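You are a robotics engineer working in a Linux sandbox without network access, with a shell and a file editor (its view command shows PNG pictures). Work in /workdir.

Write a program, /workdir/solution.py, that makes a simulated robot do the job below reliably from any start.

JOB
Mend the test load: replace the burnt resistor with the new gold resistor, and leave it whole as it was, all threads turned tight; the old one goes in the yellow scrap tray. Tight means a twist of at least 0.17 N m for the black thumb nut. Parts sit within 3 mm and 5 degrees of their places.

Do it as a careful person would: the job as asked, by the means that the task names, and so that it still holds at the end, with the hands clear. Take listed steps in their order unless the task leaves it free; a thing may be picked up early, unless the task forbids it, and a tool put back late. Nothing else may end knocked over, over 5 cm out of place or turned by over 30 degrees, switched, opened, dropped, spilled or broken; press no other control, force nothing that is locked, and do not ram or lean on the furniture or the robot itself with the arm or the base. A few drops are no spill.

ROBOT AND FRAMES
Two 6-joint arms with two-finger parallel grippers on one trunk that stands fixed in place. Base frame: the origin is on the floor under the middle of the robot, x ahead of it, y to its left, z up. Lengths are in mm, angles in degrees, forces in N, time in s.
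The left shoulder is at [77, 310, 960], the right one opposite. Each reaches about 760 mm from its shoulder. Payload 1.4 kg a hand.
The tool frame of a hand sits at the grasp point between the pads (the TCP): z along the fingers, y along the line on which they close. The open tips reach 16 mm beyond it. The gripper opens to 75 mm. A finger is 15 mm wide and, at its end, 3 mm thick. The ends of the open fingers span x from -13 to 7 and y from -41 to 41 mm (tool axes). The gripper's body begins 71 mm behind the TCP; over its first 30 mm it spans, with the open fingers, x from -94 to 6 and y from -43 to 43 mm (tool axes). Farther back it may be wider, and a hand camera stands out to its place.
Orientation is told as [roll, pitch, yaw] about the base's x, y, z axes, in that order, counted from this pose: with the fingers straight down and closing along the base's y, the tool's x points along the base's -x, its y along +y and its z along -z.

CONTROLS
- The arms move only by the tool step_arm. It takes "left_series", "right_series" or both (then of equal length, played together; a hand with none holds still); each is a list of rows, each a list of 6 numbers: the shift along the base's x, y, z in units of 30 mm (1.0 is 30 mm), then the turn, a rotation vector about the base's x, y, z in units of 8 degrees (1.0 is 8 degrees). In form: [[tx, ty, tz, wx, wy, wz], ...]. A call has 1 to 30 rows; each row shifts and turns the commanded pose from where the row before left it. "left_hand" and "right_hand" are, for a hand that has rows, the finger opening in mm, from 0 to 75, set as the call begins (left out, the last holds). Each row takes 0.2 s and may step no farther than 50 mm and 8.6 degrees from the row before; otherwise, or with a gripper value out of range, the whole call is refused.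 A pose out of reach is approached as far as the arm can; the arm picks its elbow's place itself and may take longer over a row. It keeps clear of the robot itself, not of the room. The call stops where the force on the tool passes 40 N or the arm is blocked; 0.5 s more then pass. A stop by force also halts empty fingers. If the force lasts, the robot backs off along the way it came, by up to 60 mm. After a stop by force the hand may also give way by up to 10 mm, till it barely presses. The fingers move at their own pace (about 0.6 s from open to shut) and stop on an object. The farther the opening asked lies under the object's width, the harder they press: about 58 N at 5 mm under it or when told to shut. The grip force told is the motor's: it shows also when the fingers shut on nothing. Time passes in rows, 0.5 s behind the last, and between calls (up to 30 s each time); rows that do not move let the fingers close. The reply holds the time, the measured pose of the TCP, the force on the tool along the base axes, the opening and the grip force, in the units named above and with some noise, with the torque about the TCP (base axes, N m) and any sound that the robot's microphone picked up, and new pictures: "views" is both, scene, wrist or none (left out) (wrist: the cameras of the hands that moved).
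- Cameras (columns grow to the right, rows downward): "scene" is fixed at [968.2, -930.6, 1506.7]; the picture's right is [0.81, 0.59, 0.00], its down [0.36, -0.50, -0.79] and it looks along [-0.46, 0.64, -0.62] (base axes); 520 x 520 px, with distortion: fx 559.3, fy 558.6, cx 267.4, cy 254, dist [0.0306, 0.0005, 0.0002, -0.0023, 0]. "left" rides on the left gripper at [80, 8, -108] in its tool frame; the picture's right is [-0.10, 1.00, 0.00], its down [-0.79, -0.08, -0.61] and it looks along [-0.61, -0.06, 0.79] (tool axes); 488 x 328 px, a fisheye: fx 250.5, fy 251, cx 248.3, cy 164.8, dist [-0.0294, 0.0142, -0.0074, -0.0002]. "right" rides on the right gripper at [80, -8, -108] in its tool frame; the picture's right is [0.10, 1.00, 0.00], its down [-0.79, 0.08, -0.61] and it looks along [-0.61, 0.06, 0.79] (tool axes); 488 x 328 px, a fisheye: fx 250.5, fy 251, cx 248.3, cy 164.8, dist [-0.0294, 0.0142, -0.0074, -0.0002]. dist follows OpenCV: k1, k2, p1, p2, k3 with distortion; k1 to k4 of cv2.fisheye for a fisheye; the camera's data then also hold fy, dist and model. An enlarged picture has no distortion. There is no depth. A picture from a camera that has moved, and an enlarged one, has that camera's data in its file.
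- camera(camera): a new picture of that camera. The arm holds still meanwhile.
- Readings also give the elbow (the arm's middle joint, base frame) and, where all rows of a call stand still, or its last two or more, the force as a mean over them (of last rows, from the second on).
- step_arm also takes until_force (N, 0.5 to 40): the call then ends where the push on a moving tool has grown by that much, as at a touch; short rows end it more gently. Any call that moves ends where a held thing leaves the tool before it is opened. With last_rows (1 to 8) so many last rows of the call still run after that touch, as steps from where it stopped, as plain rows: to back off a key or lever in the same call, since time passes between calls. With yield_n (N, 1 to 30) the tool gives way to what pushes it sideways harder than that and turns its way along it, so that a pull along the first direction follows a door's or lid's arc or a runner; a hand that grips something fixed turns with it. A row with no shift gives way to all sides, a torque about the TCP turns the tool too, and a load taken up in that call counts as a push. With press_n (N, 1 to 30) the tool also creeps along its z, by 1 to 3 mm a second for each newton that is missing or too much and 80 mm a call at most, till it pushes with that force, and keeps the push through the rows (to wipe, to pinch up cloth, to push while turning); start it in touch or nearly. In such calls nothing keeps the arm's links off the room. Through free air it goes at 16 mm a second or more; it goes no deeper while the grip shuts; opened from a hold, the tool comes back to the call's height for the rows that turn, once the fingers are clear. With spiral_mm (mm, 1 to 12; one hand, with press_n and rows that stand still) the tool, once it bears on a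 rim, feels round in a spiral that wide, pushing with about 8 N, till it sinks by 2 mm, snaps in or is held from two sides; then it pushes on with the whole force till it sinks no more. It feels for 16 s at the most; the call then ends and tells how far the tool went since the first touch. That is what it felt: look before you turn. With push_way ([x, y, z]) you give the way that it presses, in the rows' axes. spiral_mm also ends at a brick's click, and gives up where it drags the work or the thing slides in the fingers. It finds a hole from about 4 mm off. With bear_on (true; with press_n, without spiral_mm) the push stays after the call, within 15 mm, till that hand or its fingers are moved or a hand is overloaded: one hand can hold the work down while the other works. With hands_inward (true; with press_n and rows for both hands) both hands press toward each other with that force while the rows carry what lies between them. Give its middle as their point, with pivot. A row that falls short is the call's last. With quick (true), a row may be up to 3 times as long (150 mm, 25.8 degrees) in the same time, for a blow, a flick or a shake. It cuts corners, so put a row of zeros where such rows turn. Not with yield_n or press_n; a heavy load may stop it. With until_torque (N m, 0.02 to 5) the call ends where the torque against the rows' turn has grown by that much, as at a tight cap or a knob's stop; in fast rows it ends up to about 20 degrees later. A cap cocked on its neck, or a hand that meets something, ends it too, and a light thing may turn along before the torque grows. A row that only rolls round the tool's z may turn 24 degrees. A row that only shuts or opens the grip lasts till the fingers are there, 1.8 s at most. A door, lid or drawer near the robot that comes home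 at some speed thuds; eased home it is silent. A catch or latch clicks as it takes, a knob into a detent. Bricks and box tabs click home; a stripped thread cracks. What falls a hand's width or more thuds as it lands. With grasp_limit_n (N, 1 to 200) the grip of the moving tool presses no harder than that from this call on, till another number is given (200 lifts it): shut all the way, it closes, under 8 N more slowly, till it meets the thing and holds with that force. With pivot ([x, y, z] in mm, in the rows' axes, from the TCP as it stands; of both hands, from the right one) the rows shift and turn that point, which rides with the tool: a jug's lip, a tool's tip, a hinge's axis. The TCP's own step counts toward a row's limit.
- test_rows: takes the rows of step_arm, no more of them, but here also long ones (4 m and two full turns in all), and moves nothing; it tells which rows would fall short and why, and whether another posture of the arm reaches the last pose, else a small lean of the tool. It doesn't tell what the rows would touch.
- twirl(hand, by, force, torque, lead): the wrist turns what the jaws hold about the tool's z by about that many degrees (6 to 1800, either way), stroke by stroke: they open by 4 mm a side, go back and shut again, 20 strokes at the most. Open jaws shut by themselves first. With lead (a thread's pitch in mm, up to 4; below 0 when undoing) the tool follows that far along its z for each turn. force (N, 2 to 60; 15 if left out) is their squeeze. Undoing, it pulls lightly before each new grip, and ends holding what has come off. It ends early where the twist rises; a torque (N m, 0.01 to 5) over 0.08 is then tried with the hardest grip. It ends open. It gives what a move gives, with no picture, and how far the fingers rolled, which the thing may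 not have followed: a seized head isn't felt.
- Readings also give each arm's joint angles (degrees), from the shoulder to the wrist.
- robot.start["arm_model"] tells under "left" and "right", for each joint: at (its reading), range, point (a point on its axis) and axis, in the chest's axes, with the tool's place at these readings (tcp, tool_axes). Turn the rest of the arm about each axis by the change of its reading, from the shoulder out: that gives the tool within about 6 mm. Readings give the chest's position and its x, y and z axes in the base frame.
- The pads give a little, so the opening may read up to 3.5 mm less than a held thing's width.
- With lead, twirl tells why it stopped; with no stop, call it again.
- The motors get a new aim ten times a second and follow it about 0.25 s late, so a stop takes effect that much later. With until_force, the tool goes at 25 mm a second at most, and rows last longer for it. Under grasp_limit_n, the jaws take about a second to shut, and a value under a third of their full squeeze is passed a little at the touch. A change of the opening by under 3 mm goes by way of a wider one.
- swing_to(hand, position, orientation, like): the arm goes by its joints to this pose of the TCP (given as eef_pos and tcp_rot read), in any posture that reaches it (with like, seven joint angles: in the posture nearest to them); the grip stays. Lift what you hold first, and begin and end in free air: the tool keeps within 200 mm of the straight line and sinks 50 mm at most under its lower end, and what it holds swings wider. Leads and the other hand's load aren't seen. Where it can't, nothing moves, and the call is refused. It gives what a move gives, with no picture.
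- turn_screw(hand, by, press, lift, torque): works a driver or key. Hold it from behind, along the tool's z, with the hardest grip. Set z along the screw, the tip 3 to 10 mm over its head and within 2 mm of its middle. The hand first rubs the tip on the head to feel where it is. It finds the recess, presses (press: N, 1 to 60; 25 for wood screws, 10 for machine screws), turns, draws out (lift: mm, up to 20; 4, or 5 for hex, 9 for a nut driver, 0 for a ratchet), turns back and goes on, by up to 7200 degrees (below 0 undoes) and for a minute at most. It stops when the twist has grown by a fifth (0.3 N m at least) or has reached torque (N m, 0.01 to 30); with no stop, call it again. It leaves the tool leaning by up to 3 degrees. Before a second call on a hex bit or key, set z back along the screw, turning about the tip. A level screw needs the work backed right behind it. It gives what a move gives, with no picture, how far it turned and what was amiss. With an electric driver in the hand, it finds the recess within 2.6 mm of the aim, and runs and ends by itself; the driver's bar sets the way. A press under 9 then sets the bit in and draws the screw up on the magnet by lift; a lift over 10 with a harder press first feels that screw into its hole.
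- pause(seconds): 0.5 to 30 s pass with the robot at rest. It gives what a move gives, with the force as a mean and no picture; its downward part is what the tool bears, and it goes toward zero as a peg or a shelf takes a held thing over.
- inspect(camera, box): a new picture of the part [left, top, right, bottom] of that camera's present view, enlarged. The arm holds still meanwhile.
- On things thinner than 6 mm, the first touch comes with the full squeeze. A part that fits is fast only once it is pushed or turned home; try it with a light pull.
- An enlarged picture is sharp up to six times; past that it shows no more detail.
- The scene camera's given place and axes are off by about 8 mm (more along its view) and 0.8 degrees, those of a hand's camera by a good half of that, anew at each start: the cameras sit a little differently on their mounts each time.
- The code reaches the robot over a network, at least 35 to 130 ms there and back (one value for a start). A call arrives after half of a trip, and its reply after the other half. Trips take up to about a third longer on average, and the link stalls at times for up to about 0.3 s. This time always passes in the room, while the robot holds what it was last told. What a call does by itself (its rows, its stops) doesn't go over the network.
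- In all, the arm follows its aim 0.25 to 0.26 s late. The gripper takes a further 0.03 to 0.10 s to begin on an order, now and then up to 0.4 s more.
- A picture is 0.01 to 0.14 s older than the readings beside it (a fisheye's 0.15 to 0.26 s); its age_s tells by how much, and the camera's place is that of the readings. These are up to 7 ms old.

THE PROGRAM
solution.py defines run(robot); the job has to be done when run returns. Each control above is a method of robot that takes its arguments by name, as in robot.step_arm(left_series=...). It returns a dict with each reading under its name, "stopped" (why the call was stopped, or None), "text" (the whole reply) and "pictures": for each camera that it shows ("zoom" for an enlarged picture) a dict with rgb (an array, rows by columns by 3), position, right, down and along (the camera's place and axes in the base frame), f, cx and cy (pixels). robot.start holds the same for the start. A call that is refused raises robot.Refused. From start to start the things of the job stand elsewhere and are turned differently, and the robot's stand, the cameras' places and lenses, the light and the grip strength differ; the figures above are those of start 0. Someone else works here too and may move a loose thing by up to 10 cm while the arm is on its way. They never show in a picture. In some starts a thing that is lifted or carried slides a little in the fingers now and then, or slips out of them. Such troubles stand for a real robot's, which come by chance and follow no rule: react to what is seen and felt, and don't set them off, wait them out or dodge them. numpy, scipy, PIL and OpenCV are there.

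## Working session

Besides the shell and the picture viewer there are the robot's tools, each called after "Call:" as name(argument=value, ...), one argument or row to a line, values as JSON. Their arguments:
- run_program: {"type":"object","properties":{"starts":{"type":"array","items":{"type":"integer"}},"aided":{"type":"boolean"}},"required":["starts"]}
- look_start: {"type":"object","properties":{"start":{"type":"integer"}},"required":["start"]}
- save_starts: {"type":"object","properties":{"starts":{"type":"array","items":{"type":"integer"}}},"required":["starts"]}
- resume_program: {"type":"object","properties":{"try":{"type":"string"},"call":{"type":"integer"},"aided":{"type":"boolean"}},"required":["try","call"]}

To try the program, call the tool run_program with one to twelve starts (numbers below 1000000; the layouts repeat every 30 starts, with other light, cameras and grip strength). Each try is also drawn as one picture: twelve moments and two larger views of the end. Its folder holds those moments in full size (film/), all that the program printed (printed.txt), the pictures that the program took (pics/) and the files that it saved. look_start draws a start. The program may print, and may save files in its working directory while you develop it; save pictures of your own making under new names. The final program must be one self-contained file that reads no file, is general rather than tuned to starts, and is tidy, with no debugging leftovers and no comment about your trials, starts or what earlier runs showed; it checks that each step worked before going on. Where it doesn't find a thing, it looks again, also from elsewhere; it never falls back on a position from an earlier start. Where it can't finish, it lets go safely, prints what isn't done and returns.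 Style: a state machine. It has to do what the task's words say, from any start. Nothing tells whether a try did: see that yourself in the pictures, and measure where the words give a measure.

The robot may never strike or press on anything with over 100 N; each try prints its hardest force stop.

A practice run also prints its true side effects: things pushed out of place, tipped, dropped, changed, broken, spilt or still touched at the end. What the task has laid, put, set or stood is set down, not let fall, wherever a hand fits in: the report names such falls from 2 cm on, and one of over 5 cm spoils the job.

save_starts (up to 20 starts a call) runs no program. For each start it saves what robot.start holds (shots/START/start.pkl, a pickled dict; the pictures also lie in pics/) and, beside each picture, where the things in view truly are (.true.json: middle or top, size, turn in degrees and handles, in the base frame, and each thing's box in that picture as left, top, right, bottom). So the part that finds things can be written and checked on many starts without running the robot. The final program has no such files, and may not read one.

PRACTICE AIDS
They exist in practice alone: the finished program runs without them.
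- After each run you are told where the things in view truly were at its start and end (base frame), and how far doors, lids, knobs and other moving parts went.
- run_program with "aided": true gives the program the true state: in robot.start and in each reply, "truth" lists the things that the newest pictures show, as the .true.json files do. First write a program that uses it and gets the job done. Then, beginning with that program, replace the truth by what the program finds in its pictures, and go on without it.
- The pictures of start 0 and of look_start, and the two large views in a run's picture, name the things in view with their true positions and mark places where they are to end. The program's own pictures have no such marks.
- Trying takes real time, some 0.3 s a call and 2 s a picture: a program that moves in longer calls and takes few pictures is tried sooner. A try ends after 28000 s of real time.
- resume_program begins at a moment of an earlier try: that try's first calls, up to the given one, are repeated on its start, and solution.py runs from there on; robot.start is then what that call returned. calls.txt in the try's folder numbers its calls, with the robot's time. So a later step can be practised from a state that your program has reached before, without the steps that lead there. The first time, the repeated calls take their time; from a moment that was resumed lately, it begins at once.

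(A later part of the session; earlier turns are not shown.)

```bash
cd /workdir; sed -n 240,470p src/g_bench.py
```

```text
                found.append((np.abs(np.log(extent / (part.size + 4))).sum(), places))
        return [places for _, places in sorted(found, key=lambda item: item[0])[:4]]

    def best_fit(self, part, view, places):
        """A part's best fit near some level poses or, if none is good, leaning on something near them."""
        fit = best(self.fitted(part, view, place, 10, 12) for place in places)
        if fit.support > .8:
            return fit
        rough = [view.fit(part.shape, place, [25, 25, 40, 25, 25, 15], self.others(part), reach=part.size[1] / share)
                 for place, share in product(places, (4.5, 8))]
        return best([fit, *(self.fitted(part, view, each.pose, 5, 12) for each in rough)])

    def find(self, part, first=LOOKOUTS[0]):
        """Looks for a part afresh: where it last was or else at a first spot, and then all over the bench."""
        first = first if part.place is None else part.place[:2, 3]
        part.place, part.seated = None, False
        for spot in [first, *sorted(LOOKOUTS, key=lambda spot: length(np.subtract(first, spot)))]:
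            self.look_down_on(spot)
            for places in self.guesses(part, self.arm.look()):
                view = self.arm.look_at(np.vstack([apply(place, part.shape.corners) for place in places]), 20)
                fit = self.best_fit(part, view, places)
                if self.convinces(part, fit):
                    self.take(part, view, fit)
                    return self.judge_seat(part, view)
        raise Setback(f"the {part.name} is not to be found")

    def locate(self, part):
        """Makes sure where a part lies, and whether it is in its seat."""
        if part.place is not None:
            self.look_down_on(part.place[:2, 3], part.place[2, 3] + 90)
            with suppress(Setback):
                if is_in_case(part.place[:3, 3]):
                    view = self.sight_case(8)
                    if part is self.burnt and part.seated and self.is_sooty(view, part.seat):
                        return
                return self.judge_seat(part, self.see(part, 8))
        self.find(part)

    def is_sooty(self, view, place):
        """Whether the top of a resistor at this place is much darker than those of the sound ones."""
        top = np.stack(np.meshgrid(np.linspace(-24, 24, 13), np.linspace(-6, 6, 5), [20]), -1)[:, :, 0]
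        shades = [np.median(view.colours(apply(flat(0, y, SOCKET_FLOOR), top))[..., 1]) for y in SOCKET_YS]
        return np.median(view.colours(apply(place, top))[..., 1]) < .45 * max(shades)

    def judge_seat(self, part, view):
        """Notes whether a part just seen is in its seat; for a nut, whether it is on its stud and how high."""
        if part.seat is None:
            return
        middle = part.shape.corners.mean(0)
        ray, target = apply(part.place, middle) - view.eye, apply(part.seat, middle)
        if part.shape is NUT:
            offset = view.eye + ray * ((target - view.eye)[:2] @ ray[:2]) / (ray[:2] @ ray[:2]) - target
            part.seated = length(offset[:2]) < 3.5 and -3.5 < offset[2] < THREAD_LENGTH + 4.5
            place = raised(part.seat, offset[2])
        else:
            depth = np.clip(length(target - view.eye) - length(ray), -8, 2.5)
            sideways, upward = min(misfit(part.shape, pose(depth * unit(ray)) @ part.place, part.seat @ flat(0, 0, 0, turn))
                                   for turn in (0, 180))
            part.seated, place = sideways < 2.5 and upward < 2, part.seat
        if part.seated:
            part.place = place

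    def read_sockets(self):
        """Tells the burnt resistor from the sound ones by the ends that show beside the heat sink."""
        view = self.sight_case(8)
        end = np.stack(np.meshgrid(np.linspace(-26, -21, 4), np.linspace(-5, 5, 5), [SINK_SEAT]), -1)[:, :, 0]
        golds = [np.mean(view.colours(end + [0, y, 0]) @ GOLD) for y in SOCKET_YS]
        sound = [y for y, gold in zip(SOCKET_YS, golds) if gold > .5 * max(golds)]
        if len(sound) != len(SOCKET_YS) - 1:
            raise Setback("the burnt resistor is not to be told from the others")
        self.case, self.sound = case_shape(sound), [flat(0, y, SOCKET_FLOOR) for y in sound]
        self.burnt.seat = self.burnt.place = self.spare.seat = flat(0, SOCKET_YS[np.argmin(golds)], SOCKET_FLOOR)
        self.burnt.seated = True

    def read_label(self):
        """Notes how the labels of the sound resistors read."""
        view = self.sight_case(8)
        self.label = unit(sum(print_on(view, place) for place in self.sound))

    # ---- planning

    def free_ground(self, view):
        """For the board's top and for the table, where a part may reach: bare ground, and a little over the board's edge."""
        colours, seen = self.ground(view, BOARD_TOP)
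        teal = cv2.morphologyEx(is_teal(*colours).astype(np.uint8), cv2.MORPH_CLOSE, np.ones((5, 5))) > 0
        board = seen & np.where(OFF_BOARD < -6, teal, OFF_BOARD < 14)
        colours, seen = self.ground(view, 0.0)
        shades = np.log(np.stack([cv2.GaussianBlur(colour, (0, 0), 1) for colour in np.maximum(colours, 0)]) + 20)
        plain = (np.max([np.hypot(*np.gradient(shade)) for shade in shades], 0) < .07) & (np.ptp(shades, axis=0) < .25)
        table = seen & plain & (OFF_BOARD > 0) & (np.abs(MAP[..., 0] + 10) < 105) & (MAP[..., 1] > 0)
        return {BOARD_TOP: cv2.erode(board.astype(np.uint8), np.ones((5, 5))) > 0,
                0.0: cv2.erode(table.astype(np.uint8), np.ones((13, 13))) > 0}

    def attitudes(self, part, yaw):
        """The ways, each with its cost, in which a part may be set down with this heading.

        The new resistor is to come nearer to the way it goes in. It may be let go on an edge, so that it tips over
        onto a face. If that is a side, its label best faces away from the case, where the hand can roll it on.
        """
        if part is not self.spare:
            return [Goal(0, flat(0, 0, 0, yaw))]
        goals = []
        for face, tip in product((0, 90, -90, 180), (0, -20, 20, -30, 30)):
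            place = rolled(flat(0, 0, 0, yaw), face + tip)
            turned = abs(wrap(yaw - 180 * (face == 90)))
            goals.append(Goal(abs(face) + tip ** 2 / 50 + (turned / 10 + 20 * (turned > 60)) / (3 if tip else 1),
                              raised(place, -apply(place, part.shape.corners)[:, 2].min())))
        return goals

    def parking(self, part):
        """Free places where a part can be set down."""
        self.look_down_on((-45, min(part.aside[1] - 75, 240)), 190, square=True)
        free, goals = self.free_ground(self.arm.look()), []
        open_ground = (np.abs(MAP) > BRACKETS.corners.max(0)[:2]).any(2).astype(np.uint8)
        for other in self.parts:
            if other is not part and other.place is not None and not other.seated:
                cv2.fillConvexPoly(open_ground, footprint(apply(other.place, other.shape.corners)[:, :2] - MAP[0, 0]), 0)
        room = cv2.distanceTransform(open_ground, cv2.DIST_L2, 5) * MAP_STEP - 22 * (part is self.spare)
        for yaw, (level, bare) in product(range(0, 360, 20 if part.small else 90), free.items()):
            outline = footprint(apply(flat(0, 0, 0, yaw), part.shape.corners)[:, :2] + 55 * MAP_STEP)
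            gaps = cv2.erode(room * bare, cv2.fillConvexPoly(np.zeros((111, 111), np.uint8), outline, 1), borderValue=0)
            fits = (gaps > 8) & ((OFF_BOARD < -18) | (level == 0))
            spots, attitudes = MAP[fits], self.attitudes(part, yaw)
            costs = np.hypot(*(spots - part.aside).T) / 10 + np.maximum(25 - gaps[fits], 0) / 2
            for _ in range(5):
                if len(spots):
                    spot = spots[np.argmin(costs)]
                    goals += [Goal(costs.min() + cost, pose([*spot, level]) @ place) for cost, place in attitudes]
                    apart = np.hypot(*(spots - spot).T) > 32
                    spots, costs = spots[apart], costs[apart]
        return goals

    def tray_places(self):
        """Where the burnt resistor can be laid in the tray: flat, or tipped so that the arm reaches farther."""
        tray, goals = self.tray.place, []
        axis = rot([0, 0, self.arm.bearing(tray[:3, 3]) - heading(tray)])[:, 1]
        for x, y, yaw, tip in product((0, -18, 18), (0, -18, 18), range(0, 360, 15), (0, 10, 20)):
            place = pose([x, y, 0], rot(-tip * axis)) @ flat(0, 0, 0, yaw)
            corners = apply(place, BURNT.corners)
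            if (np.abs(corners[:, :2]) < [50, 35]).all():
                goals.append(Goal(np.hypot(x, y) / 5 + tip, tray @ raised(place, TRAY_FLOOR - corners[:, 2].min())))
        return goals

    def is_in_tray(self, part):
        return (np.abs(apply(inverse(self.tray.place) @ part.place, 10 * UP) - [0, 0, 14]) < [50, 35, 10]).all()

    def clearance(self, tool, width, part=None, carried=None, lift=0.0):
        """The least gap between the hand, with what it carries, and all things but one part; the fingers count as lifted."""
        points = np.vstack([apply(raised(tool, lift), finger_probes(round(width))), apply(tool, WRIST.probes(12))])
        if carried is not None:
            points = np.vstack([points, apply(tool @ carried.hold, carried.shape.probes())])
        points = points[points[:, 2] < max(100, points[:, 2].min() + 1)]
        things = [(BOARD, np.eye(4)), (BRACKETS, np.eye(4)), *self.others(part)]
        return min(points[:, 2].min(), *(shape.gaps(apply(inverse(place), points)).min() for shape, place in things))

    def allows(self, tool, grip, part, gap=2.5):
        """Whether the hand can come down to a pose with its fingers open, and keep a gap from other things.

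        A hold that has been taken is never quite the one planned, and so has some slack.
        """
        slack, (yaw, lean, roll) = 0 if part.hold is None else 4, hand_angles(tool)
        return (min(LEANS) - 2 - slack < lean < max(LEANS) + 2 + slack and abs(roll) < 30
                and abs(wrap(yaw - self.arm.bearing(tool[:3, 3]))) < 135
                and all(self.arm.margin(raised(tool, height)) > -slack - height / 15 for height in (0, 45))
                and self.clearance(tool, grip.opening, part, lift=gap + .5 + slack) > gap)

    def strain(self, tool):
        yaw, lean, _ = hand_angles(tool)
        return (wrap(yaw - self.arm.bearing(tool[:3, 3])) / 40) ** 2 + abs(lean - LEANS[0]) / 4 + 15 * (lean < 0)

    def ways_to_hold(self, part, leans=LEANS):
        """The holds that the hand can take on a part where it lies."""
        ways = []
        for grip, lean in product(part.grips, leans):
            tool = resting(part) @ flat(0, 0, 0, grip.yaw) @ pose([grip.shift, 0, 0]) @ hand_above(grip.tips, 0, lean)
            if self.allows(tool, grip, part, .5):
                hold = inverse(tool) @ part.place
                cramp = sum(cost for gap, cost in ((2.5, 50), (7, 6)) if not self.allows(tool, grip, part, gap))
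                failures = sum(length(difference(hold, bad)) < 9 for bad in part.bad_holds)
                ways.append(Way(grip.cost + self.strain(tool) + cramp + 15 * failures, grip, hold))
        return ways

    def choose(self, part, ways, goals):
        """The easiest way to hold and the goal pose that go together; None for both if there are none."""
        pairs = [(way, goal, goal.pose @ inverse(way.hold)) for way, goal in product(ways, goals)]
        pairs.sort(key=lambda pair: pair[0].cost + pair[1].cost + self.strain(pair[2]))
        return next(((way, goal.pose) for way, goal, tool in pairs if self.allows(tool, way.grip, part)), (None, None))

    def travel(self, target, opening=None):
        """Moves to a pose, as low over the things in between as is safe."""
        arm = self.arm
        carried = next((part for part in self.parts if part.hold is not None), None)
        heights = [apply(tool, GRIP_POINT)[2] for tool in (arm.tool, target)]
        for level in np.arange(min(heights), 130, 12).tolist() + [130]:
            corners = [arm.above(tool, level - height) for tool, height in zip((arm.tool, target), heights)]
            if all(self.clearance(tool, max(arm.width, opening or 0), carried, carried) > 12
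                   for tool in arm.path(*corners, 15, 15)):
                break
        arm.go(*corners, target, opening=opening)


def is_in_case(point, border=0.0):
    return (np.abs(point[:2]) - border < [50, 92]).all()


def resting(part):
    """A part's pose; for a resistor, rolled so that the face that it lies on counts as its underside."""
    angles = (0, 90, -90, 180) if part.shape in (RESISTOR, BURNT) else (0,)
    return min((rolled(part.place, angle) for angle in angles), key=tilt)


def footprint(points):
    """The outline of points, in cells of the map."""
    return cv2.convexHull(np.round(points[:, ::-1] / MAP_STEP).astype(np.int32))


@cache
def finger_probes(width):
    return Shape(finger_solids(width)).probes(4)
```

```bash
cd /workdir; sed -n 1,240p src/i_job.py
```

```text
# ------------------------------------------------------------------ the job

Step = namedtuple("Step", "words state part", defaults=[None])

CASE_LOOKOUTS = ((330, 130), (330, -20), (420, 60), (260, 250), (260, -100))    # in the base frame
NUDGES = ((0, 0), (1.5, 0), (-1.5, 0), (0, 1), (0, -1), (3, 0), (-3, 0))    # along and across the camera's view
LIGHT_GRIP, FIRM_GRIP, HARD_GRIP = 14, 40, 60
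TIGHT = 0.17
TRIES = 10


class Job:
    """The state machine. Each state is a method that returns the next; each step of the agenda names its first."""

    def __init__(self, robot):
        self.robot, self.arm = robot, Arm(robot, "left")
        self.bench = bench = Bench(self.arm)
        self.agenda = [Step("move the right hand out of the way", self.make_room),
                       Step("find the case", self.find_case),
                       Step("calibrate hand and camera", self.calibrate),
                       Step("find the scrap tray", self.find_tray),
                       Step("find the new resistor and lay it face up", self.lay_face_up, bench.spare),
                       *(Step(f"take off the {part.name}", self.take_out, part) for part in (*bench.nuts, bench.cover)),
                       Step("find the burnt resistor", self.find_burnt),
                       Step("take out the heat sink", self.take_out, bench.sink),
                       Step("read the labels", self.read_labels),
                       Step("put the burnt resistor in the scrap tray", self.scrap, bench.burnt),
                       *(Step(f"fit the {part.name}", self.put_in, part)
                         for part in (bench.spare, bench.sink, bench.cover, *bench.nuts)),
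                       Step("take the hand clear", self.withdraw)]
        self.tries = 0
        self.goals = self.goal = self.way = self.swing = None

    @property
    def part(self):
        return self.agenda[0].part

    @property
    def hover(self):
        """The height over their hold at which the fingers are clear of the part."""
        return self.part.shape.corners[:, 2].max() - self.way.grip.tips + 6

    @property
    def poised(self):
        """The tool pose from which the fingers come down on the part."""
        return pose(self.hover * resting(self.part)[:3, 2]) @ self.part.place @ inverse(self.way.hold)

    def nudged(self, place):
        """A pose, and then others a little beside it."""
        turn = rot([0, 0, hand_angles(self.arm.tool)[0]])
        return [pose(turn @ [*nudge, 0]) @ place for nudge in NUDGES]

    def run(self):
        state = self.begin
        while state:
            try:
                state = state()
            except (Setback, self.robot.Refused) as setback:
                print(f"Could not {self.agenda[0].words}: {setback}")
                self.tries += 1
                state = self.recover if self.tries <= TRIES else self.give_up

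    def begin(self):
        """Starts the present step, or starts it anew."""
        self.tries += 1 / 4
        return self.agenda[0].state if self.tries <= TRIES else self.give_up

    def finish(self):
        del self.agenda[0]
        self.tries, self.goal = 0, None
        return self.begin if self.agenda else None

    # ---- getting ready

    def make_room(self):
        right = Arm(self.robot, "right")
        if right.point[1] > -200:
            right.go(pose([230, -300, right.tool[2, 3]], FINGERS_DOWN))
        return self.finish

    def find_case(self):
        """Finds the red cover and sets the work frame by it."""
        arm, calibration = self.arm, self.arm.calibration
        height = apply(self.arm.chain.tool, GRIP_POINT)[2]
        spots = [np.array([x, y, height]) for x, y in CASE_LOOKOUTS]
        for _ in range(2 * len(spots)):
            if not spots:
                break
            spot = spots.pop(0)
            arm.go(arm.over(spot, -arm.bearing(spot)), opening=0)
            view = arm.look()
            red = is_red(*cv2.GaussianBlur(view.image, (0, 0), .8).transpose(2, 0, 1)[:3])
            for patch in patches(cv2.morphologyEx(red.astype(np.uint8), cv2.MORPH_CLOSE, None))[:1]:
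                middle, size, yaw = outline_of(view.on_plane(patch[:, ::-1], view.eye[2] - 300), COVER)
                scale = np.ptp(COVER.corners[:, 1]) / max(size[1], 1)
                guess = flat(*(view.eye + (np.r_[middle, view.eye[2] - 300] - view.eye) * scale), yaw)
                fit = view.fit(COVER, guess, [20, 20, 30, 6, 6, 6], reach=12)
                fit = view.fit(COVER, fit.pose, [20, 20, 30, 6, 6, 6], search=10, reach=3)
                if fit.support > .75 and fit.count > 220:
                    calibration.origin = inverse(flat(*(fit.pose[:3, 3] - COVER_SEAT * UP), heading(fit.pose)))
                    calibration.learn(calibration.place(view), fit._replace(pose=calibration.origin @ fit.pose),
                                      self.bench.cover.seat)
                    return self.finish
                if len(patch) > 400 and .5 < scale < 2 and length(guess[:2, 3] - [70, 0] - spot[:2]) > 60:
                    spots.insert(0, np.r_[guess[:2, 3] - [70, 0], height])
        raise Setback("no red cover is to be seen")

    def calibrate(self):
        """Looks at the case from several sides, and at the fingertips against the bare board."""
        arm, calibration = self.arm, self.arm.calibration
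        for point, turn in (((-20, 40, 170), 15), ((-10, 60, 135), -45), ((-30, -20, 135), 40)):
            arm.go(arm.over(np.array(point, float), turn), opening=60)
            self.bench.sight_case(16)
        tips = fingertip_shape(60)
        for point in ((-50, 160, 70), (-50, 200, 70), (-10, 150, 70), (-10, 200, 70)):
            arm.go(raised(arm.tool, max(120 - arm.point[2], 0)), *(raised(arm.over(np.array(point, float)), h) for h in (50, 0)))
            view = arm.look_at(apply(arm.tool, tips.corners), 20)
            view.camera, view.tool, view.hand = calibration.nominal_mount, np.eye(4), Shape([])
            fit = best(view.fit(tips, pose(depth * unit(GRIP_POINT - view.eye)), [8, 8, 8, .4, .4, .4], search=14)
                       for depth in range(-18, 19, 6))
            if fit.support > .7:
                calibration.camera_shift = GRIP_POINT - apply(fit.pose, GRIP_POINT)
                calibration.update()
                arm.go(raised(arm.tool, 60), arm.over(np.array([-40.0, 40, 135])))
                self.bench.sight_case(12)
                return self.finish
        raise Setback("the fingertips do not show clearly")

    def find_tray(self):
        self.bench.find(self.bench.tray, (-20, -130))
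        return self.finish

    def find_burnt(self):
        self.bench.look_down_on((-10, 0), 130, square=True)
        self.bench.read_sockets()
        return self.finish

    def read_labels(self):
        self.bench.look_down_on((10, 0), 110, square=True)
        self.bench.read_label()
        return self.finish

    # ---- what is to be done with a part

    def lay_face_up(self):
        """Rolls the resistor over if it lies on a side. That takes room, and so comes before all other parts."""
        part, bench = self.part, self.bench
        bench.find(part)
        if tilt(part.place) < 45:
            return self.finish
        self.goals = bench.parking(part)
        return self.plan_hold

    def take_out(self):
        part, bench = self.part, self.bench
        bench.locate(part)
        if self.goal is not None and length((part.place - self.goal)[:3, 3]) < 30 and tilt(part.place) < 10:
            return self.finish
        self.goals = bench.parking(part)
        return self.unscrew if part.shape is NUT and part.seated else self.plan_hold

    def scrap(self):
        part, bench = self.part, self.bench
        bench.locate(part)
        if not part.seated:
            bench.locate(bench.tray)
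            if bench.is_in_tray(part):
                return self.finish
        self.goals = bench.tray_places()
        return self.plan_hold

    def put_in(self):
        part, bench = self.part, self.bench
        bench.locate(part)
        turns = range(0, 360, 15) if part.shape is NUT else [0]
        self.goals = [Goal(0, part.seat @ flat(0, 0, 0, turn)) for turn in turns]
        if part.seated and (part is not bench.spare or self.arm.snapped):
            return self.run_down if part.shape is NUT else self.finish
        leans = [Swing(bench, part).lean] if part.shape is NUT else [lean for lean in LEANS if lean > 0]
        ways = [way for way in bench.ways_to_hold(part, leans) if way.grip.opening == part.grips[0].opening and way.cost < 50]
        self.way, _ = bench.choose(part, ways, self.goals)
        if self.way:
            return self.approach
        self.goals = bench.parking(part)
        return self.plan_hold

    # ---- picking and placing

    def plan_hold(self):
        self.way, _ = self.bench.choose(self.part, self.bench.ways_to_hold(self.part), self.goals)
        if not self.way:
            raise Setback(f"there is no way to take hold of the {self.part.name}")
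        return self.approach

    def approach(self):
        """Brings the open fingers over the part, and looks whether it still lies as planned."""
        part, bench = self.part, self.bench
        planned = part.place
        for near in (False, True):
            if near:
                self.arm.go(raised(self.poised, 6), step=12)
                self.arm.settle(self.poised, 3)
            else:
                bench.travel(raised(self.poised, 50 - self.hover), self.way.grip.opening)
            if part.seated:
                bench.sight_case()
            else:
                bench.see(part, 8)
            if part.shape is NUT:
                part.place = pose(part.place[:3, 3], planned[:3, :3]) if tilt(part.place) < 1 else part.place
            if max(misfit(part.shape, planned, part.place)) > 10:
                return self.begin
        return self.press_home if part is bench.spare and part.seated else self.grasp

    def grasp(self):
        part, arm = self.part, self.arm
        arm.settle(self.poised)
        if not arm.feel(-self.hover, 7, 3, resting(part)[:3, 2]):
            part.bad_holds.append(self.way.hold)
            raise Setback("the fingers met something")
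        arm.shut(FIRM_GRIP)
        part.hold = inverse(arm.tool) @ about(arm.point, self.way.grip.skew * UP) @ part.place
        self.check_hold()
        return self.lift

    def lift(self):
        """Draws the part straight up, without forcing it."""
        part, arm = self.part, self.arm
        height, snapped = part.entry * part.seated + 8, part.seated and part.shape in (RESISTOR, BURNT)
        if not (self.comes_free(height, 12) if snapped else arm.feel(height, 4, 7)):
            raise Setback(f"the {part.name} does not come up")
        part.seated = False
        arm.go(raised(arm.tool, 12), step=6)
        return self.carry

    def comes_free(self, height, give):
        """Draws the held part up, and looks whether it has left the case behind."""
        before = self.bench.height_over_case()
        self.arm.feel(height, 3, give)
        return self.bench.height_over_case() - before > 2.2
```

```bash
cd /workdir; sed -n 240,480p src/i_job.py
```

```text
        return self.bench.height_over_case() - before > 2.2

    def check_hold(self):
        if abs(self.arm.width - self.way.grip.width) > 4:
            raise Setback(f"the fingers do not hold the {self.part.name}")

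    def carry(self):
        part, bench = self.part, self.bench
        self.check_hold()
        if part is bench.burnt:
            bench.locate(bench.tray)
            self.goals = bench.tray_places()
        else:
            with suppress(Setback):
                bench.see(part)
        ways = [self.way._replace(hold=part.hold)]
        _, self.goal = bench.choose(part, ways, self.goals)
        if self.goal is None:
            _, self.goal = bench.choose(part, ways, bench.parking(part))
        if self.goal is None:
            raise Setback(f"there is no place to put the {part.name}")
        to_seat = part.seat is not None and length((self.goal - part.seat)[:3, 3]) < 1
        if to_seat and part.shape is NUT:
            return self.start_thread
        bench.travel(raised(self.goal, part.entry + 20 if to_seat else 30) @ inverse(part.hold))
        self.check_hold()
        return self.insert if to_seat else self.set_down

    def set_down(self):
        """Lowers the part till it rests."""
        part, bench, arm = self.part, self.bench, self.arm
        if part is bench.burnt:
            before = bench.tray.place
            bench.see(bench.tray, 8)
            self.goal = bench.tray.place @ inverse(before) @ self.goal
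        else:
            with suppress(Setback):
                bench.see(part)
        tool = self.goal @ inverse(part.hold)
        arm.go(raised(tool, 25), step=8)
        if not arm.feel(tool[2, 3] + 7 - arm.tool[2, 3], 9, 4.5):
            raise Setback("something lies in the way")
        if arm.feel(-21, 2.5, 2.5):
            raise Setback("there is no ground under the part")
        return self.let_go

    def align(self, target):
        """Brings the held part to a pose over the case, looking at both."""
        part, bench = self.part, self.bench
        for attempt in range(7):
            self.check_hold()
            bench.sight_case()
            bench.see(part)
            if part.shape is NUT:
                target = pose(target[:3, 3], rot([0, 0, heading(part.place)]))
            sideways, upward = misfit(part.shape, part.place, target)
            if attempt and sideways < .65 + .15 * attempt and upward < 2.5:
                return
            self.arm.settle(raised(target, 2 * (upward > 8)) @ inverse(part.hold), .55)
        raise Setback(f"the {part.name} does not come into line")

    def insert(self):
        """Lowers the part into its seat; where it catches, tries a little to the side."""
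        part, arm = self.part, self.arm
        snaps = part is self.bench.spare
        for attempt, target in enumerate(self.nudged(raised(self.goal, part.entry + 4))):
            self.align(target)
            above = arm.tool
            arm.feel(-part.entry - 20, 2.5, 3)
            gap = self.bench.where(part)[2, 3] - self.goal[2, 3]
            if (arm.snapped or gap < 1.2 + attempt / 4) if snaps else gap < 2.8:
                part.seated = snaps
                return self.let_go
            arm.relax()
            arm.feel(above[2, 3] - arm.tool[2, 3], 4, 7)
        raise Setback(f"the {part.name} does not go in")

    def let_go(self):
        """Opens the fingers. A resistor in its socket is let go under the push, as easing that may pull it out."""
        part, arm = self.part, self.arm
        if not part.seated:
            arm.relax()
        part.place, part.hold = part.seat if part.seated else self.bench.where(part), None
        arm.open(self.way.grip.opening)
        arm.go(raised(arm.tool, 30), step=10)
        return self.begin

    def press_home(self):
        """Presses on the resistor with shut fingers till its socket snaps; if it doesn't, the resistor is set in anew."""
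        arm, above = self.arm, self.poised
        arm.shut(FIRM_GRIP)
        arm.settle(above)
        arm.feel(-22, 2, 9)
        arm.go(above, step=4)
        if arm.snapped:
            return self.begin
        arm.open(self.way.grip.opening)
        return self.grasp

    # ---- the nuts

    def unscrew(self):
        """Turns the nut, stroke by stroke, till it lifts off."""
        nut, swing = self.part, Swing(self.bench, self.part)
        ends = swing.low, swing.high
        swing.measure(*ends, nut.rise + 6, swing.grip.opening)
        if nut.rise:
            nut.rise = swing.rise_seen()
        self.arm.go(swing.at(swing.low, nut.rise), step=4)
        needed = swing.strokes(THREAD_LENGTH - nut.rise + .15)
        for count in range(needed + swing.strokes(2)):
            swing.stroke(*ends, LIGHT_GRIP if count else HARD_GRIP)
            if count >= needed and self.takes_off(swing):
                return self.carry
            swing.back(*ends, count % 4 == 0)
        raise Setback("the nut does not come off")

    def takes_off(self, swing):
        """Tries the nut with a light pull, and keeps it if it leaves the stud."""
        nut, arm = self.part, self.arm
        start, hold = arm.tool, inverse(arm.tool) @ self.bench.where(nut)
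        arm.shut(FIRM_GRIP)
        if not self.comes_free(8, 4):
            arm.go(start, step=3)
            return False
        self.way, nut.hold, nut.seated, nut.rise = Way(0, swing.grip, hold), hold, False, THREAD_LENGTH
        arm.go(raised(arm.tool, 6), step=6)
        return True

    def start_thread(self):
        """Sets the nut on its stud, gives it a first turn and tries whether it holds."""
        nut, arm, bench = self.part, self.arm, self.bench
        swing = Swing(bench, nut, [round(hand_angles(inverse(nut.hold))[1])])
        if swing.span < LEAST_SWING:
            self.goals = bench.parking(nut)
            return self.carry
        top = THREAD_LENGTH + 6
        bench.travel(swing.at(swing.high, top + 14))
        bench.sight_stud(nut)
        swing.measure(swing.high, swing.low, top + 5)
        for target in self.nudged(raised(nut.seat, top)):
            self.align(target)
            swing.sight(swing.high)
            swing.hand = inverse(flat(*(nut.seat[:3, 3] + top * UP), swing.high)) @ raised(arm.tool, top + NUT_SEAT - nut.place[2, 3])
            arm.feel(-top, 1.5, 2)
            nut.rise = THREAD_LENGTH - swing.advance
            arm.play(swing.arc(swing.high, swing.low, (THREAD_LENGTH - 2, nut.rise - 2), 8))
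            arm.relax()
            if not self.takes_off(swing):
                return self.let_go
            arm.go(swing.at(swing.low, top + 5), swing.at(swing.high, top + 5))
        raise Setback("the thread does not take")

    def run_down(self):
        """Turns the nut down in long strokes, to just short of its seat."""
        nut, arm = self.part, self.arm
        self.swing = swing = Swing(self.bench, nut)
        ends = swing.high, swing.low
        swing.measure(*ends, nut.rise + 6, swing.grip.opening)
        arm.go(swing.at(swing.high, nut.rise), step=4)
        for count in range(swing.strokes(nut.rise - .1)):
            swing.stroke(*ends, LIGHT_GRIP)
            swing.back(*ends, count % 4 == 0)
        rise = swing.rise_seen()
        if rise < 3.5:
            return self.tighten
        nut.rise = rise - 2
        arm.go(swing.at(swing.high, rise), step=4)
        if self.takes_off(swing):
            return self.carry
        raise Setback("the nut does not go down")

    def tighten(self):
        """Turns the nut on in small steps till the twist, less the joints' friction, is twice well over what is asked."""
        arm, swing = self.arm, self.swing
        self.part.rise, friction, tight = 0.0, [], 0
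        for _ in range(swing.strokes(3.5)):
            yaw, twist = swing.high - 6, 0.0
            arm.play([swing.at(swing.high, 0), swing.at(yaw, 0)])
            friction.append(max(swing.twist(), .05))
            arm.shut(HARD_GRIP)
            while yaw > swing.low:
                yaw = max(yaw - (5 if twist > TIGHT / 2 or yaw > swing.high - 12 else 12), swing.low)
                arm.play([swing.at(yaw, 0)])
                twist = swing.twist() - np.mean(friction)
                tight = tight + 1 if twist > 1.6 * TIGHT else 0
                if tight == 2:
                    arm.relax()
                    arm.open(swing.grip.opening)
                    arm.go(raised(arm.tool, 40), step=10)
                    return self.finish
            swing.back(swing.high, swing.low, True)
        raise Setback("the nut does not get tight")

    # ---- ends and setbacks

    def withdraw(self):
        self.bench.look_down_on((-20, 0), 190)
        print("The test load is mended.")
        return self.finish

    def recover(self):
        """Goes on with a part that is still held and free; else lets go, backs off and starts the step anew."""
        part, arm = self.part, self.arm
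        arm.relax()
        if part and part.hold is not None:
            on_stud = part.shape is NUT and length((self.bench.where(part) - part.seat)[:3, 3]) < part.entry + 1
            if abs(arm.width - self.way.grip.width) <= 4 and not on_stud and arm.feel(part.entry + 8, 4, 7):
                part.seated = False
                return self.carry
            arm.relax()
            part.place, part.hold = self.bench.where(part), None
        if arm.squeeze > 3:
            arm.open(min(arm.width + 14, 75))
        arm.go(arm.above(arm.tool, min(130 - arm.point[2], 50)), step=10)
        return self.begin

    def give_up(self):
        """Sets down what is held, takes the hand clear and tells what is left undone."""
        part, arm = self.part, self.arm
        if part and part.hold is not None:
            with suppress(Setback, self.robot.Refused):
                _, goal = self.bench.choose(part, [self.way._replace(hold=part.hold)], self.bench.parking(part))
                if goal is not None:
                    self.bench.travel(raised(goal, 15) @ inverse(part.hold))
            with suppress(Setback, self.robot.Refused):
                arm.feel(-arm.point[2], 3, 3)
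        for move in (arm.relax, lambda: arm.open(min(arm.width + 14, 75)), lambda: arm.go(arm.above(arm.tool, 60), step=10)):
            with suppress(Setback, self.robot.Refused):
                move()
        print("Not done: " + "; ".join(step.words for step in self.agenda))


def run(robot):
    Job(robot).run()
```

```bash
cd /workdir; cat dev/dbg.py; cat dev/extra.py; cat dev/drops.py; cat dev/lib.py; cat dev/st.sh dev/sl.sh dev/sh.py
```

```text
# ---- dev-only logging
import pickle as _pk, time as _tm, os as _os, sys as _sys, glob as _glob, json as _json
DBG={'views':[],'calls':[],'fits':[]}
_G=globals(); CAP=1500
class _Spy:
    def __init__(s,r): s._r=r; s.n=0
    def __getattr__(s,k):
        a=getattr(s._r,k)
        if not callable(a) or k=='Refused': return a
        def f(**kw):
            if DBG.get('clock',0)>CAP or _os.path.exists('/workdir/tmp/ABORT') or _os.path.exists('ABORT'): raise RuntimeError('aborted')
            r=a(**kw); s.n+=1
            if 'truth' in r: DBG['truth']=r['truth']
            DBG['n']=s.n; DBG['clock']=r.get('clock',DBG.get('clock'))
            DBG['calls'].append((k,kw,{a:b for a,b in r.items() if a not in('pictures','text')}))
            if r.get('stopped'): say('STOP',r['stopped'][:250])
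            if r.get('heard'): say('SOUND',r['heard'],'|',[l for l in r['text'].split('\n') if 'heard' in l or 'sound' in l])
            return r
        return f
_log=open('log.txt','w')
def say(*a):
    np.set_printoptions(precision=2,suppress=True,linewidth=200)
    _print(f"[{DBG.get('n',0)} {DBG.get('clock',0)}]",*[round(float(x),2) if isinstance(x,(float,np.floating)) else x for x in a],file=_log,flush=True)
_print=print
def print(*a): _print(*a); say('PRINT',*a)
_view=Arm.view
def _v(self,picture):
    v=_view(self,picture); v.n=DBG.get('n',0)
    DBG['views'].append(dict(n=v.n,joints=v.joints,width=self.width,camera=v.camera,tool=v.tool,truth=DBG.get('truth')))
    return v
Arm.view=_v
def _name(shape):
    if len(shape.solids)>8: return 'case%d'%len(shape.solids)
    return next((n for n,s in _G.items() if s is shape and n.isupper()),'tips')
_fit=View.fit
def _f(self,shape,guess,spread,others=(),*a,**k):
    r=_fit(self,shape,guess,spread,others,*a,**k); name=_name(shape)
    DBG['fits'].append((getattr(self,'n',0),name,guess,r.pose,r.support,r.count,self.camera.copy(),spread,[(_name(s),p) for s,p in others],a,k))
    say('  fit',name,r.pose[:3,3],rotvec(r.pose),'d',difference(guess,r.pose)[:3],'sup',r.support,r.count)
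    return r
View.fit=_f
_drive=Arm.drive
def _p(self,plan,opening=None,**k):
    _drive(self,plan,opening,**k); f=_sys._getframe(1); who=[]
    while f and len(who)<2:
        if f.f_code.co_name!='play': who.append(f.f_code.co_name)
        f=f.f_back
    say('  ','.'.join(who[::-1]),'at',self.point.round(1),hand_angles(self.tool).round(),'err',difference(self.calibration.tool(self.aim),self.tool).round(1),'F',self.force,'M',self.moment,'w',self.width,self.squeeze)
Arm.drive=_p
def nuts_true(): return [(t['centre'],t.get('yaw'),t.get('tilt')) for t in DBG.get('truth') or [] if 'nut' in t['name']]
_tw=Swing.twist
def _t(self):
    r=_tw(self); say('   twist %.3f'%r,nuts_true()); return r
Swing.twist=_t
def _consts(): return {n:o for n,o in _G.items() if isinstance(o,(type,Shape)) and not n.startswith('_') or n.startswith('is_')}
class _P(_pk.Pickler):
    def persistent_id(s,o):
        if isinstance(o,_Spy): return 'robot'
        if isinstance(o,np.ndarray) and o.shape==(328,488,4): return 'image'
        return s.ids.get(id(o))
class _U(_pk.Unpickler):
    def persistent_load(s,k): return s.robot if k=='robot' else np.zeros((328,488,4),np.float32) if k=='image' else _G[k]
STATES=[n for n,f in vars(Job).items() if callable(f) and n not in('__init__','run','align','check_hold','hover','comes_free','takes_off','poised') and f.__code__.co_argcount==1]
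def _wrap(n):
    f=getattr(Job,n)
    def g(self):
        say('STATE',n,'|',self.agenda[0].words,'tries',self.tries)
        _os.makedirs('ckpt',exist_ok=True)
        with open('ckpt/%04d_%s.pkl'%(DBG.get('n',0),n),'wb') as o:
            p=_P(o); p.ids={id(v):k for k,v in _consts().items()}; p.dump(self)
        if n=='finish': _pk.dump(DBG,open('dbg.pkl','wb')); say('TRUTH',[(t['name'][:9],t['centre'],t.get('yaw'),t.get('tilt')) for t in DBG.get('truth') or [] if 'centre' in t and any(w in t['name'] for w in('nut','resistor','sink','cover','case','kit board','tray'))])
        if _os.path.exists('/workdir/tmp/ABORT') or _os.path.exists('ABORT'): raise RuntimeError('aborted')
        return f(self)
    g.__name__=n; setattr(Job,n,g)
START=int(_os.getcwd().split('start')[-1].split('_')[0]) if 'start' in _os.getcwd() else -1
if _os.path.exists('/workdir/dev/extra.py'): exec(open('/workdir/dev/extra.py').read())
for _n in STATES: _wrap(_n)
def run(robot):
    spy=_Spy(robot)
    try:
        if robot.start.get('clock',0)>0:
            path=open('/workdir/dev/resume.txt').read().strip(); u=_U(open(path,'rb')); u.robot=spy; job=u.load()
            n,state=_os.path.basename(path)[:-4].split('_',1); spy.n=DBG['n']=int(n)
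            first=[getattr(job,state)]; begin=job.begin
            job.begin=lambda: (delattr(job,'begin'),first[0])[1]
            job.run()
        else: Job(spy).run()
    except Exception:
        import traceback; t=traceback.format_exc(); say(t); print('CRASH',t[-300:])
    finally: _pk.dump(DBG,open('dbg.pkl','wb'))
SEED=0
DROPS={0:{'take off the left':4,'take off the right':8},5:{'take off the left':2,'take off the right':8},14:{'take off the left':1,'fit the left':4,'fit the right':6},
       6:{'take off the cover':5,'take out the heat':5,'put the burnt':3},3:{'take out the heat':6,'put the burnt':6},22:{'put the burnt':8,'fit the new':5},
       10:{'fit the new':10},28:{'fit the new':10},29:{'fit the heat':6,'fit the cover':6},2:{'take off the cover':3,'fit the new':3,'fit the heat':3,'fit the cover':3},
       16:{'fit the heat':2,'fit the cover':2,'fit the right':3},18:{'fit the new':2,'fit the cover':3}}.get(START,{})
exec(open('/workdir/dev/drops.py').read())
# forced drops: DROPS = {step words prefix: count}
_rng=np.random.default_rng(START+SEED)
_travel=Bench.travel; _run=Job.run
def _jr(self): _G['JOB']=self; _run(self)
Job.run=_jr
def _tr(self,target,opening=None):
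    job=JOB; part=job.part; arm=self.arm; who=_sys._getframe(1).f_code.co_name
    key=next((k for k in DROPS if job.agenda[0].words.startswith(k) and DROPS[k]>0),None)
    if key is None or part is None or part.hold is None or who not in('carry','start_thread') or length((target-arm.tool)[:2,3])<45: return _travel(self,target,opening)
    if part is self.spare and key.startswith('fit') and length((job.goal-part.seat)[:3,3])>1 and _rng.random()<.85: return _travel(self,target,opening)
    if part.shape is NUT and DBG.get('rolling') and _rng.random()<.85: return _travel(self,target,opening)
    DROPS[key]-=1; job.tries=0
    play=arm.play
    def p(path,opening=None,wait=0,**k):
        del arm.play
        xy=np.array([apply(t,GRIP_POINT)[:2] for t in path]); s=np.hypot(*(xy-xy[0]).T); f=_rng.uniform(.1,.97); k0=max(1,int(np.argmax(s>=f*s.max())))
        if k0>1: arm.play(path[:k0-1])
        y,l,r=hand_angles(path[k0-1]); big=25 if part.small else 6; t=hand_at(apply(path[k0-1],GRIP_POINT),y,np.clip(l+_rng.uniform(-big,big*.6),-10,46),r+_rng.uniform(-big,big)*.4)
        if _rng.random()<.6 and arm.margin(t)>-5: arm.go(t)
        say('DROP',part.name,'from',self.where(part)[:3,3],'tilt',tilt(self.where(part)))
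        rest=[pose(apply(q,GRIP_POINT)-arm.point)@arm.tool for q in path[k0:k0+3]]
        rest=[raised(q,max(0,arm.tool[2,3]-q[2,3])) for q in rest]
        try: arm.play(rest+[arm.tool]*(not rest),min(arm.width+16,75))
        except Setback: arm.open(min(arm.width+16,75))
        arm.go(arm.above(arm.tool,35)); arm.shut(40)
        raise Setback('forced drop')
    arm.play=p
    try: _travel(self,target,opening)
    finally: arm.__dict__.pop('play',None)
Bench.travel=_tr
_find=Bench.find
def _fi(self,part,*a):
    key={'lef':'nut','rig':'nut','cov':'cover','hea':'sink','bur':'burnt','new':'gold','scr':'yellow'}[part.name[:3]]
    try: _find(self,part,*a)
    finally:
        T=DBG.get('truth') or []; c=[t['centre'] for t in T if t['name']=='test load case'] or [DBG.get('case',[0,0,0])]; DBG['case']=c[0]
        say('FOUND',part.name,None if part.place is None else (apply(part.place,part.shape.corners.mean(0)).round(1),round(heading(part.place)),round(tilt(part.place))),'TRUE',[(np.subtract(t['centre'],[c[0][0],c[0][1],800]).tolist(),t['yaw'],t['tilt']) for t in T if key in t['name'] and 'centre' in t and t['centre'][2]!=826])
Bench.find=_fi
import glob,json,pickle,os,sys,time
sys.path[:0]=['/workdir/dev','/workdir']
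from mont import mont
for f in sorted(glob.glob('/workdir/src/[a-z]_*.py')): exec(compile(open(f).read(),f,'exec'))
np.set_printoptions(precision=2,suppress=True,linewidth=200)
def loadpic(f):
    f=f[:-4] if f.endswith('.png') else f
    d=json.load(open(f+'.json')); d['rgb']=cv2.imread(f+'.png')[:,:,::-1].copy(); return d
def overlay(v,items,k=1,others=(),gain=1.):
    items=[(*i,others)[:3] for i in items]
    im=cv2.resize(np.clip(255*(v.image[:,:,2::-1]/255)**(1/gain),0,255).astype(np.uint8),None,fx=k,fy=k,interpolation=cv2.INTER_CUBIC)
    for j,(shape,place,others) in enumerate(items):
        rows=shape.edges(apply(inverse(place),v.eye)); P=apply(place,rows[:,:3]); ok=v.sees(P,others)
        for u,o in zip(v.project(P),ok):
            if o: cv2.circle(im,tuple(np.round(((u+.5)*k-.5)*16).astype(int)),12,[(0,255,0),(255,0,255),(255,255,0),(0,128,255)][j%4],-1,cv2.LINE_AA,4)
    return im
def shape_of(n): return case_shape(() if n=='case10' else (-42,42)) if n.startswith('case') else globals().get(n)
class Run:
    def __init__(s,d):
        s.d='/workdir/runs/'+d; s.D=pickle.load(open(s.d+'/dbg.pkl','rb')); s.views={v['n']:v for v in s.D['views']}
        num=lambda f:int(os.path.basename(f).split('_')[0])
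        fs=sorted([f for f in glob.glob(s.d+'/pics/*.png') if num(f)>0],key=num); s.files=dict(zip(sorted(s.views)[::-1],fs[::-1]))
        s.start=int(d.split('start')[1])
    def view(s,n):
        m=s.views[n]; v=View(loadpic(s.files[n]),m['width']); v.joints=m['joints']; v.camera=m['camera']; v.tool=m['tool']; v.truth=m['truth']; v.n=n; return v
    def fits(s,n=None,name=None): return [f for f in s.D['fits'] if (n is None or f[0]==n) and (name is None or f[1]==name)]
    def over(s,n,k=1,gain=1.):
        v=s.view(n); fs=s.fits(n)
        if fs: v.tool=fs[-1][6]@inverse(v.camera)@v.tool; v.camera=fs[-1][6]
        return overlay(v,[(shape_of(f[1]),f[3],[(shape_of(n),p) for n,p in f[8]] if len(f)>8 else ()) for f in fs if shape_of(f[1])],k,gain=gain)
    def calls(s,a,b):
        for i,(k,kw,r) in enumerate(s.D['calls'][a-1:b],a):
            if 'left_eef_pos' in r: print(i,k,len(kw.get('left_series',[])),(np.sum(kw.get('left_series',[[0]*6]),0)*np.repeat([30,8],3)).round(1),r['left_eef_pos'],r['left_tcp_rot'],np.array(r['left_joint angles'])[MOVING_JOINTS].round(0),r['left_wrist_force'],r['left_width'],(r['stopped'] or '')[:40])
class Unp(pickle.Unpickler):
    def persistent_load(s,k): return None if k=='robot' else np.zeros((328,488,4),np.float32) if k=='image' else globals()[k]
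def ckpt(run,n):
    fs=sorted(glob.glob(f'/workdir/runs/{run}/ckpt/*.pkl')); f=[f for f in fs if int(os.path.basename(f)[:4])<=n][-1]
    return Unp(open(f,'rb')).load()
def hand_probes(w): return np.vstack([finger_probes(w),WRIST.probes(12)])
#!/bin/sh
# dev/st.sh RUN pattern : state/sound/print lines
grep -E "STATE|SOUND|PRINT|STOP" /workdir/runs/$1/log.txt | grep -v "STATE begin" | awk -v p="$2" 'index($0,p){f=1} f' | sed 's/ | /|/; s/STATE //' | cut -c1-${3:-90}
#!/bin/sh
awk -F'[][ ]' -v a=$2 -v b=$3 '$2>=a && $2<=b' /workdir/runs/$1/log.txt | grep -v "^\[[0-9 .]*\] TRUTH" | sed 's/  */ /g' | cut -c1-${4:-170}
import sys; sys.path.insert(0,'/workdir/dev')
from lib import *
R=Run(sys.argv[1]); cols=int(sys.argv[2]); sz=int(sys.argv[3]); gain=float(sys.argv[4])
ns=[int(x) for x in sys.argv[5:]]
ns=[n for n in ns if n in R.views]
mont([R.over(n,2 if R.view(n).image.shape[0]<400 else 1,gain=gain) for n in ns],cols,(sz,int(sz*.8)),'tmp/a.jpg',ns)
```

```bash
cd /workdir; for s in 0 5 14; do echo "== $s"; grep -E "DROP|FOUND|Could not|Not done|CAP" runs/016_start$s/log.txt | cut -c1-200; done
```

```text
== 0
[18 24.8] FOUND scrap tray (array([   6.3, -181.9,   17.2]), 1, 0) TRUE [([0.0, -175.0, 21.0], -90.0, 0)]
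[21 29.0] FOUND new resistor (array([112.1, 158.6,  -4.3]), -27, 32) TRUE [([85.0, 171.0, 16.0], -128.0, 14)]
[85 178.3] DROP left thumb nut from [ -1.29 107.36  76.61] tilt 16.29
[88 183.8] PRINT Could not take off the left thumb nut: forced drop
[98 192.8] FOUND left thumb nut (array([-48.5, 112.1,  40.7]), -84, 24) TRUE [([-37.0, 102.0, 19.0], -96.0, 164), ([0.0, -72.0, 63.0], -90.0, 0)]
[110 213.0] PRINT Could not take off the left thumb nut: the fingers do not hold the left thumb nut
[124 232.0] PRINT Could not take off the left thumb nut: the left thumb nut does not show where it should be
[140 262.1] PRINT Could not take off the left thumb nut: the fingers do not hold the left thumb nut
[157 289.0] PRINT Could not take off the left thumb nut: the fingers do not hold the left thumb nut
[177 322.2] PRINT Could not take off the left thumb nut: the left thumb nut does not show where it should be
[307 578.9] DROP right thumb nut from [-31.59  56.75  97.51] tilt 0.21
[310 584.3] PRINT Could not take off the right thumb nut: forced drop
[333 607.1] FOUND right thumb nut (array([-34.4,  55.8,  61.9]), -2, 0) TRUE [([4.0, 129.0, 15.0], -23.0, 180), ([-35.0, 57.0, 63.0], -24.0, 0)]
[352 631.8] DROP right thumb nut from [-36.46  79.56  76.02] tilt 13.55
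[355 637.1] PRINT Could not take off the right thumb nut: forced drop
[388 679.3] FOUND right thumb nut None TRUE [([4.0, 129.0, 15.0], -23.0, 180), ([-18.0, 73.0, 67.0], -68.0, 90)]
[388 679.3] PRINT Could not take off the right thumb nut: the right thumb nut is not to be found
[418 720.0] FOUND right thumb nut None TRUE [([4.0, 129.0, 15.0], -23.0, 180), ([-18.0, 73.0, 67.0], -68.0, 90)]
[418 720.0] PRINT Could not take off the right thumb nut: the right thumb nut is not to be found
[447 759.7] FOUND right thumb nut None TRUE [([4.0, 129.0, 15.0], -23.0, 180), ([-18.0, 73.0, 67.0], -68.0, 90)]
[447 759.7] PRINT Could not take off the right thumb nut: the right thumb nut is not to be found
[479 802.4] FOUND right thumb nut None TRUE [([4.0, 129.0, 15.0], -23.0, 180), ([-18.0, 73.0, 67.0], -68.0, 90)]
[479 802.4] PRINT Could not take off the right thumb nut: the right thumb nut is not to be found
[508 842.7] FOUND right thumb nut None TRUE [([4.0, 129.0, 15.0], -23.0, 180), ([-18.0, 73.0, 67.0], -68.0, 90)]
[508 842.7] PRINT Could not take off the right thumb nut: the right thumb nut is not to be found
[539 884.0] FOUND right thumb nut None TRUE [([4.0, 129.0, 15.0], -23.0, 180), ([-18.0, 73.0, 67.0], -68.0, 90)]
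[539 884.0] PRINT Could not take off the right thumb nut: the right thumb nut is not to be found
[569 924.0] FOUND right thumb nut None TRUE [([4.0, 129.0, 15.0], -23.0, 180), ([-18.0, 73.0, 67.0], -68.0, 90)]
[569 924.0] PRINT Could not take off the right thumb nut: the right thumb nut is not to be found
[601 966.2] FOUND right thumb nut None TRUE [([4.0, 129.0, 15.0], -23.0, 180), ([-18.0, 73.0, 67.0], -68.0, 90)]
[601 966.2] PRINT Could not take off the right thumb nut: the right thumb nut is not to be found
[604 970.9] PRINT Not done: take off the right thumb nut; take off the cover; find the burnt resistor; take out the heat sink; read the labels; put the burnt resistor in the scrap tray; fit the new re
== 5
[17 21.8] FOUND scrap tray (array([   4. , -181.7,   16.6]), 1, 0) TRUE [([0.0, -175.0, 21.0], -90.0, 0)]
[20 26.2] FOUND new resistor (array([-102.1,   -2.5,   13.8]), -131, 17) TRUE [([-103.0, -2.0, 16.0], 136.0, 15)]
[80 170.3] DROP left thumb nut from [  0.15 117.77  73.44] tilt 6.78
[83 175.7] PRINT Could not take off the left thumb nut: forced drop
[93 184.7] FOUND left thumb nut (array([ 27.4, 120. ,  20.4]), -99, 10) TRUE [([34.0, 118.0, 15.0], 112.0, 180), ([0.0, -72.0, 63.0], -90.0, 0)]
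[169 349.9] DROP right thumb nut from [ -5.51 -43.1   95.1 ] tilt 10.13
[172 355.3] PRINT Could not take off the right thumb nut: forced drop
[208 399.8] FOUND right thumb nut None TRUE [([34.0, 118.0, 15.0], 112.0, 180), ([-21.0, 2.0, 67.0], 78.0, 90)]
[208 399.8] PRINT Could not take off the right thumb nut: the right thumb nut is not to be found
[240 442.4] FOUND right thumb nut None TRUE [([35.0, 119.0, 15.0], 112.0, 180), ([-20.0, 3.0, 67.0], 78.0, 90)]
[240 442.4] PRINT Could not take off the right thumb nut: the right thumb nut is not to be found
[270 485.1] FOUND right thumb nut None TRUE [([35.0, 119.0, 15.0], 112.0, 180), ([-20.0, 3.0, 67.0], 78.0, 90)]
[270 485.1] PRINT Could not take off the right thumb nut: the right thumb nut is not to be found
[305 532.4] FOUND right thumb nut None TRUE [([35.0, 119.0, 15.0], 112.0, 180), ([-20.0, 3.0, 67.0], 78.0, 90)]
[305 532.4] PRINT Could not take off the right thumb nut: the right thumb nut is not to be found
[317 544.4] FOUND right thumb nut (array([-184.5,  -65.2,   16.2]), -89, 23) TRUE [([35.0, 119.0, 15.0], 112.0, 180), ([-20.0, 3.0, 67.0], 78.0, 90)]
[322 551.9] PRINT Could not take off the right thumb nut: the right thumb nut does not show where it should be
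[354 593.2] FOUND right thumb nut None TRUE [([35.0, 119.0, 15.0], 112.0, 180), ([-20.0, 3.0, 67.0], 78.0, 90)]
[354 593.2] PRINT Could not take off the right thumb nut: the right thumb nut is not to be found
[386 637.3] FOUND right thumb nut None TRUE [([35.0, 119.0, 15.0], 112.0, 180), ([-20.0, 3.0, 67.0], 78.0, 90)]
[386 637.3] PRINT Could not take off the right thumb nut: the right thumb nut is not to be found
[416 679.6] FOUND right thumb nut None TRUE [([35.0, 119.0, 15.0], 112.0, 180), ([-20.0, 3.0, 67.0], 78.0, 90)]
[416 679.6] PRINT Could not take off the right thumb nut: the right thumb nut is not to be found
[419 684.4] PRINT Not done: take off the right thumb nut; take off the cover; find the burnt resistor; take out the heat sink; read the labels; put the burnt resistor in the scrap tray; fit the new re
== 14
[15 18.8] FOUND scrap tray (array([   2.2, -180. ,   17.8]), 0, 0) TRUE [([0.0, -175.0, 21.0], -90.0, 0)]
[18 23.1] FOUND new resistor (array([-101.2,   23.7,   16.4]), 175, 15) TRUE [([-100.0, 23.0, 17.0], -94.0, 16)]
[73 160.8] DROP left thumb nut from [  0.14 113.44  74.35] tilt 0.33
[76 166.0] PRINT Could not take off the left thumb nut: forced drop
[87 174.8] FOUND left thumb nut (array([ -0.6, 113.7,  14.5]), 85, 0) TRUE [([-1.0, 113.0, 15.0], 35.0, 0), ([0.0, -72.0, 63.0], -90.0, 0)]
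[427 657.3] FOUND cover (array([ 0. ,  0. , 59.5]), 0, 0) TRUE [([0.0, -1.0, 64.0], -90.0, 0)]
[445 685.4] DROP left thumb nut from [ 3.38 87.3  80.79] tilt 1.7
[448 690.7] PRINT Could not fit the left thumb nut: forced drop
[459 699.7] FOUND left thumb nut (array([ -1.7, 119.9,  15.3]), -89, 7) TRUE [([2.0, 118.0, 15.0], -128.0, 180), ([47.0, 130.0, 15.0], 31.0, 0)]
[476 725.4] DROP left thumb nut from [ 6.4  96.26 80.26] tilt 4.66
[479 730.8] PRINT Could not fit the left thumb nut: forced drop
[494 742.2] FOUND left thumb nut (array([  9.4, 117.6,   2.6]), -94, 0) TRUE [([5.0, 118.0, 20.0], 0.0, 90), ([47.0, 130.0, 15.0], 31.0, 0)]
[496 746.3] PRINT Could not fit the left thumb nut: there is no way to take hold of the left thumb nut
[509 757.3] FOUND left thumb nut (array([ 15.6, 118.7,  -0.3]), -88, 15) TRUE [([5.0, 118.0, 20.0], 0.0, 90), ([47.0, 130.0, 15.0], 31.0, 0)]
[511 761.4] PRINT Could not fit the left thumb nut: there is no way to take hold of the left thumb nut
[517 769.2] PRINT Could not fit the left thumb nut: there is no way to take hold of the left thumb nut
[530 779.7] FOUND left thumb nut (array([ 17.9, 115.4,  -4.8]), -88, 7) TRUE [([5.0, 118.0, 20.0], 0.0, 90), ([47.0, 130.0, 15.0], 31.0, 0)]
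[532 783.6] PRINT Could not fit the left thumb nut: there is no way to take hold of the left thumb nut
[539 791.6] PRINT Could not fit the left thumb nut: there is no way to take hold of the left thumb nut
[545 799.3] PRINT Could not fit the left thumb nut: there is no way to take hold of the left thumb nut
[551 807.1] PRINT Could not fit the left thumb nut: there is no way to take hold of the left thumb nut
[557 814.9] PRINT Could not fit the left thumb nut: there is no way to take hold of the left thumb nut
[560 819.9] PRINT Not done: fit the left thumb nut; fit the right thumb nut; take the hand clear
```

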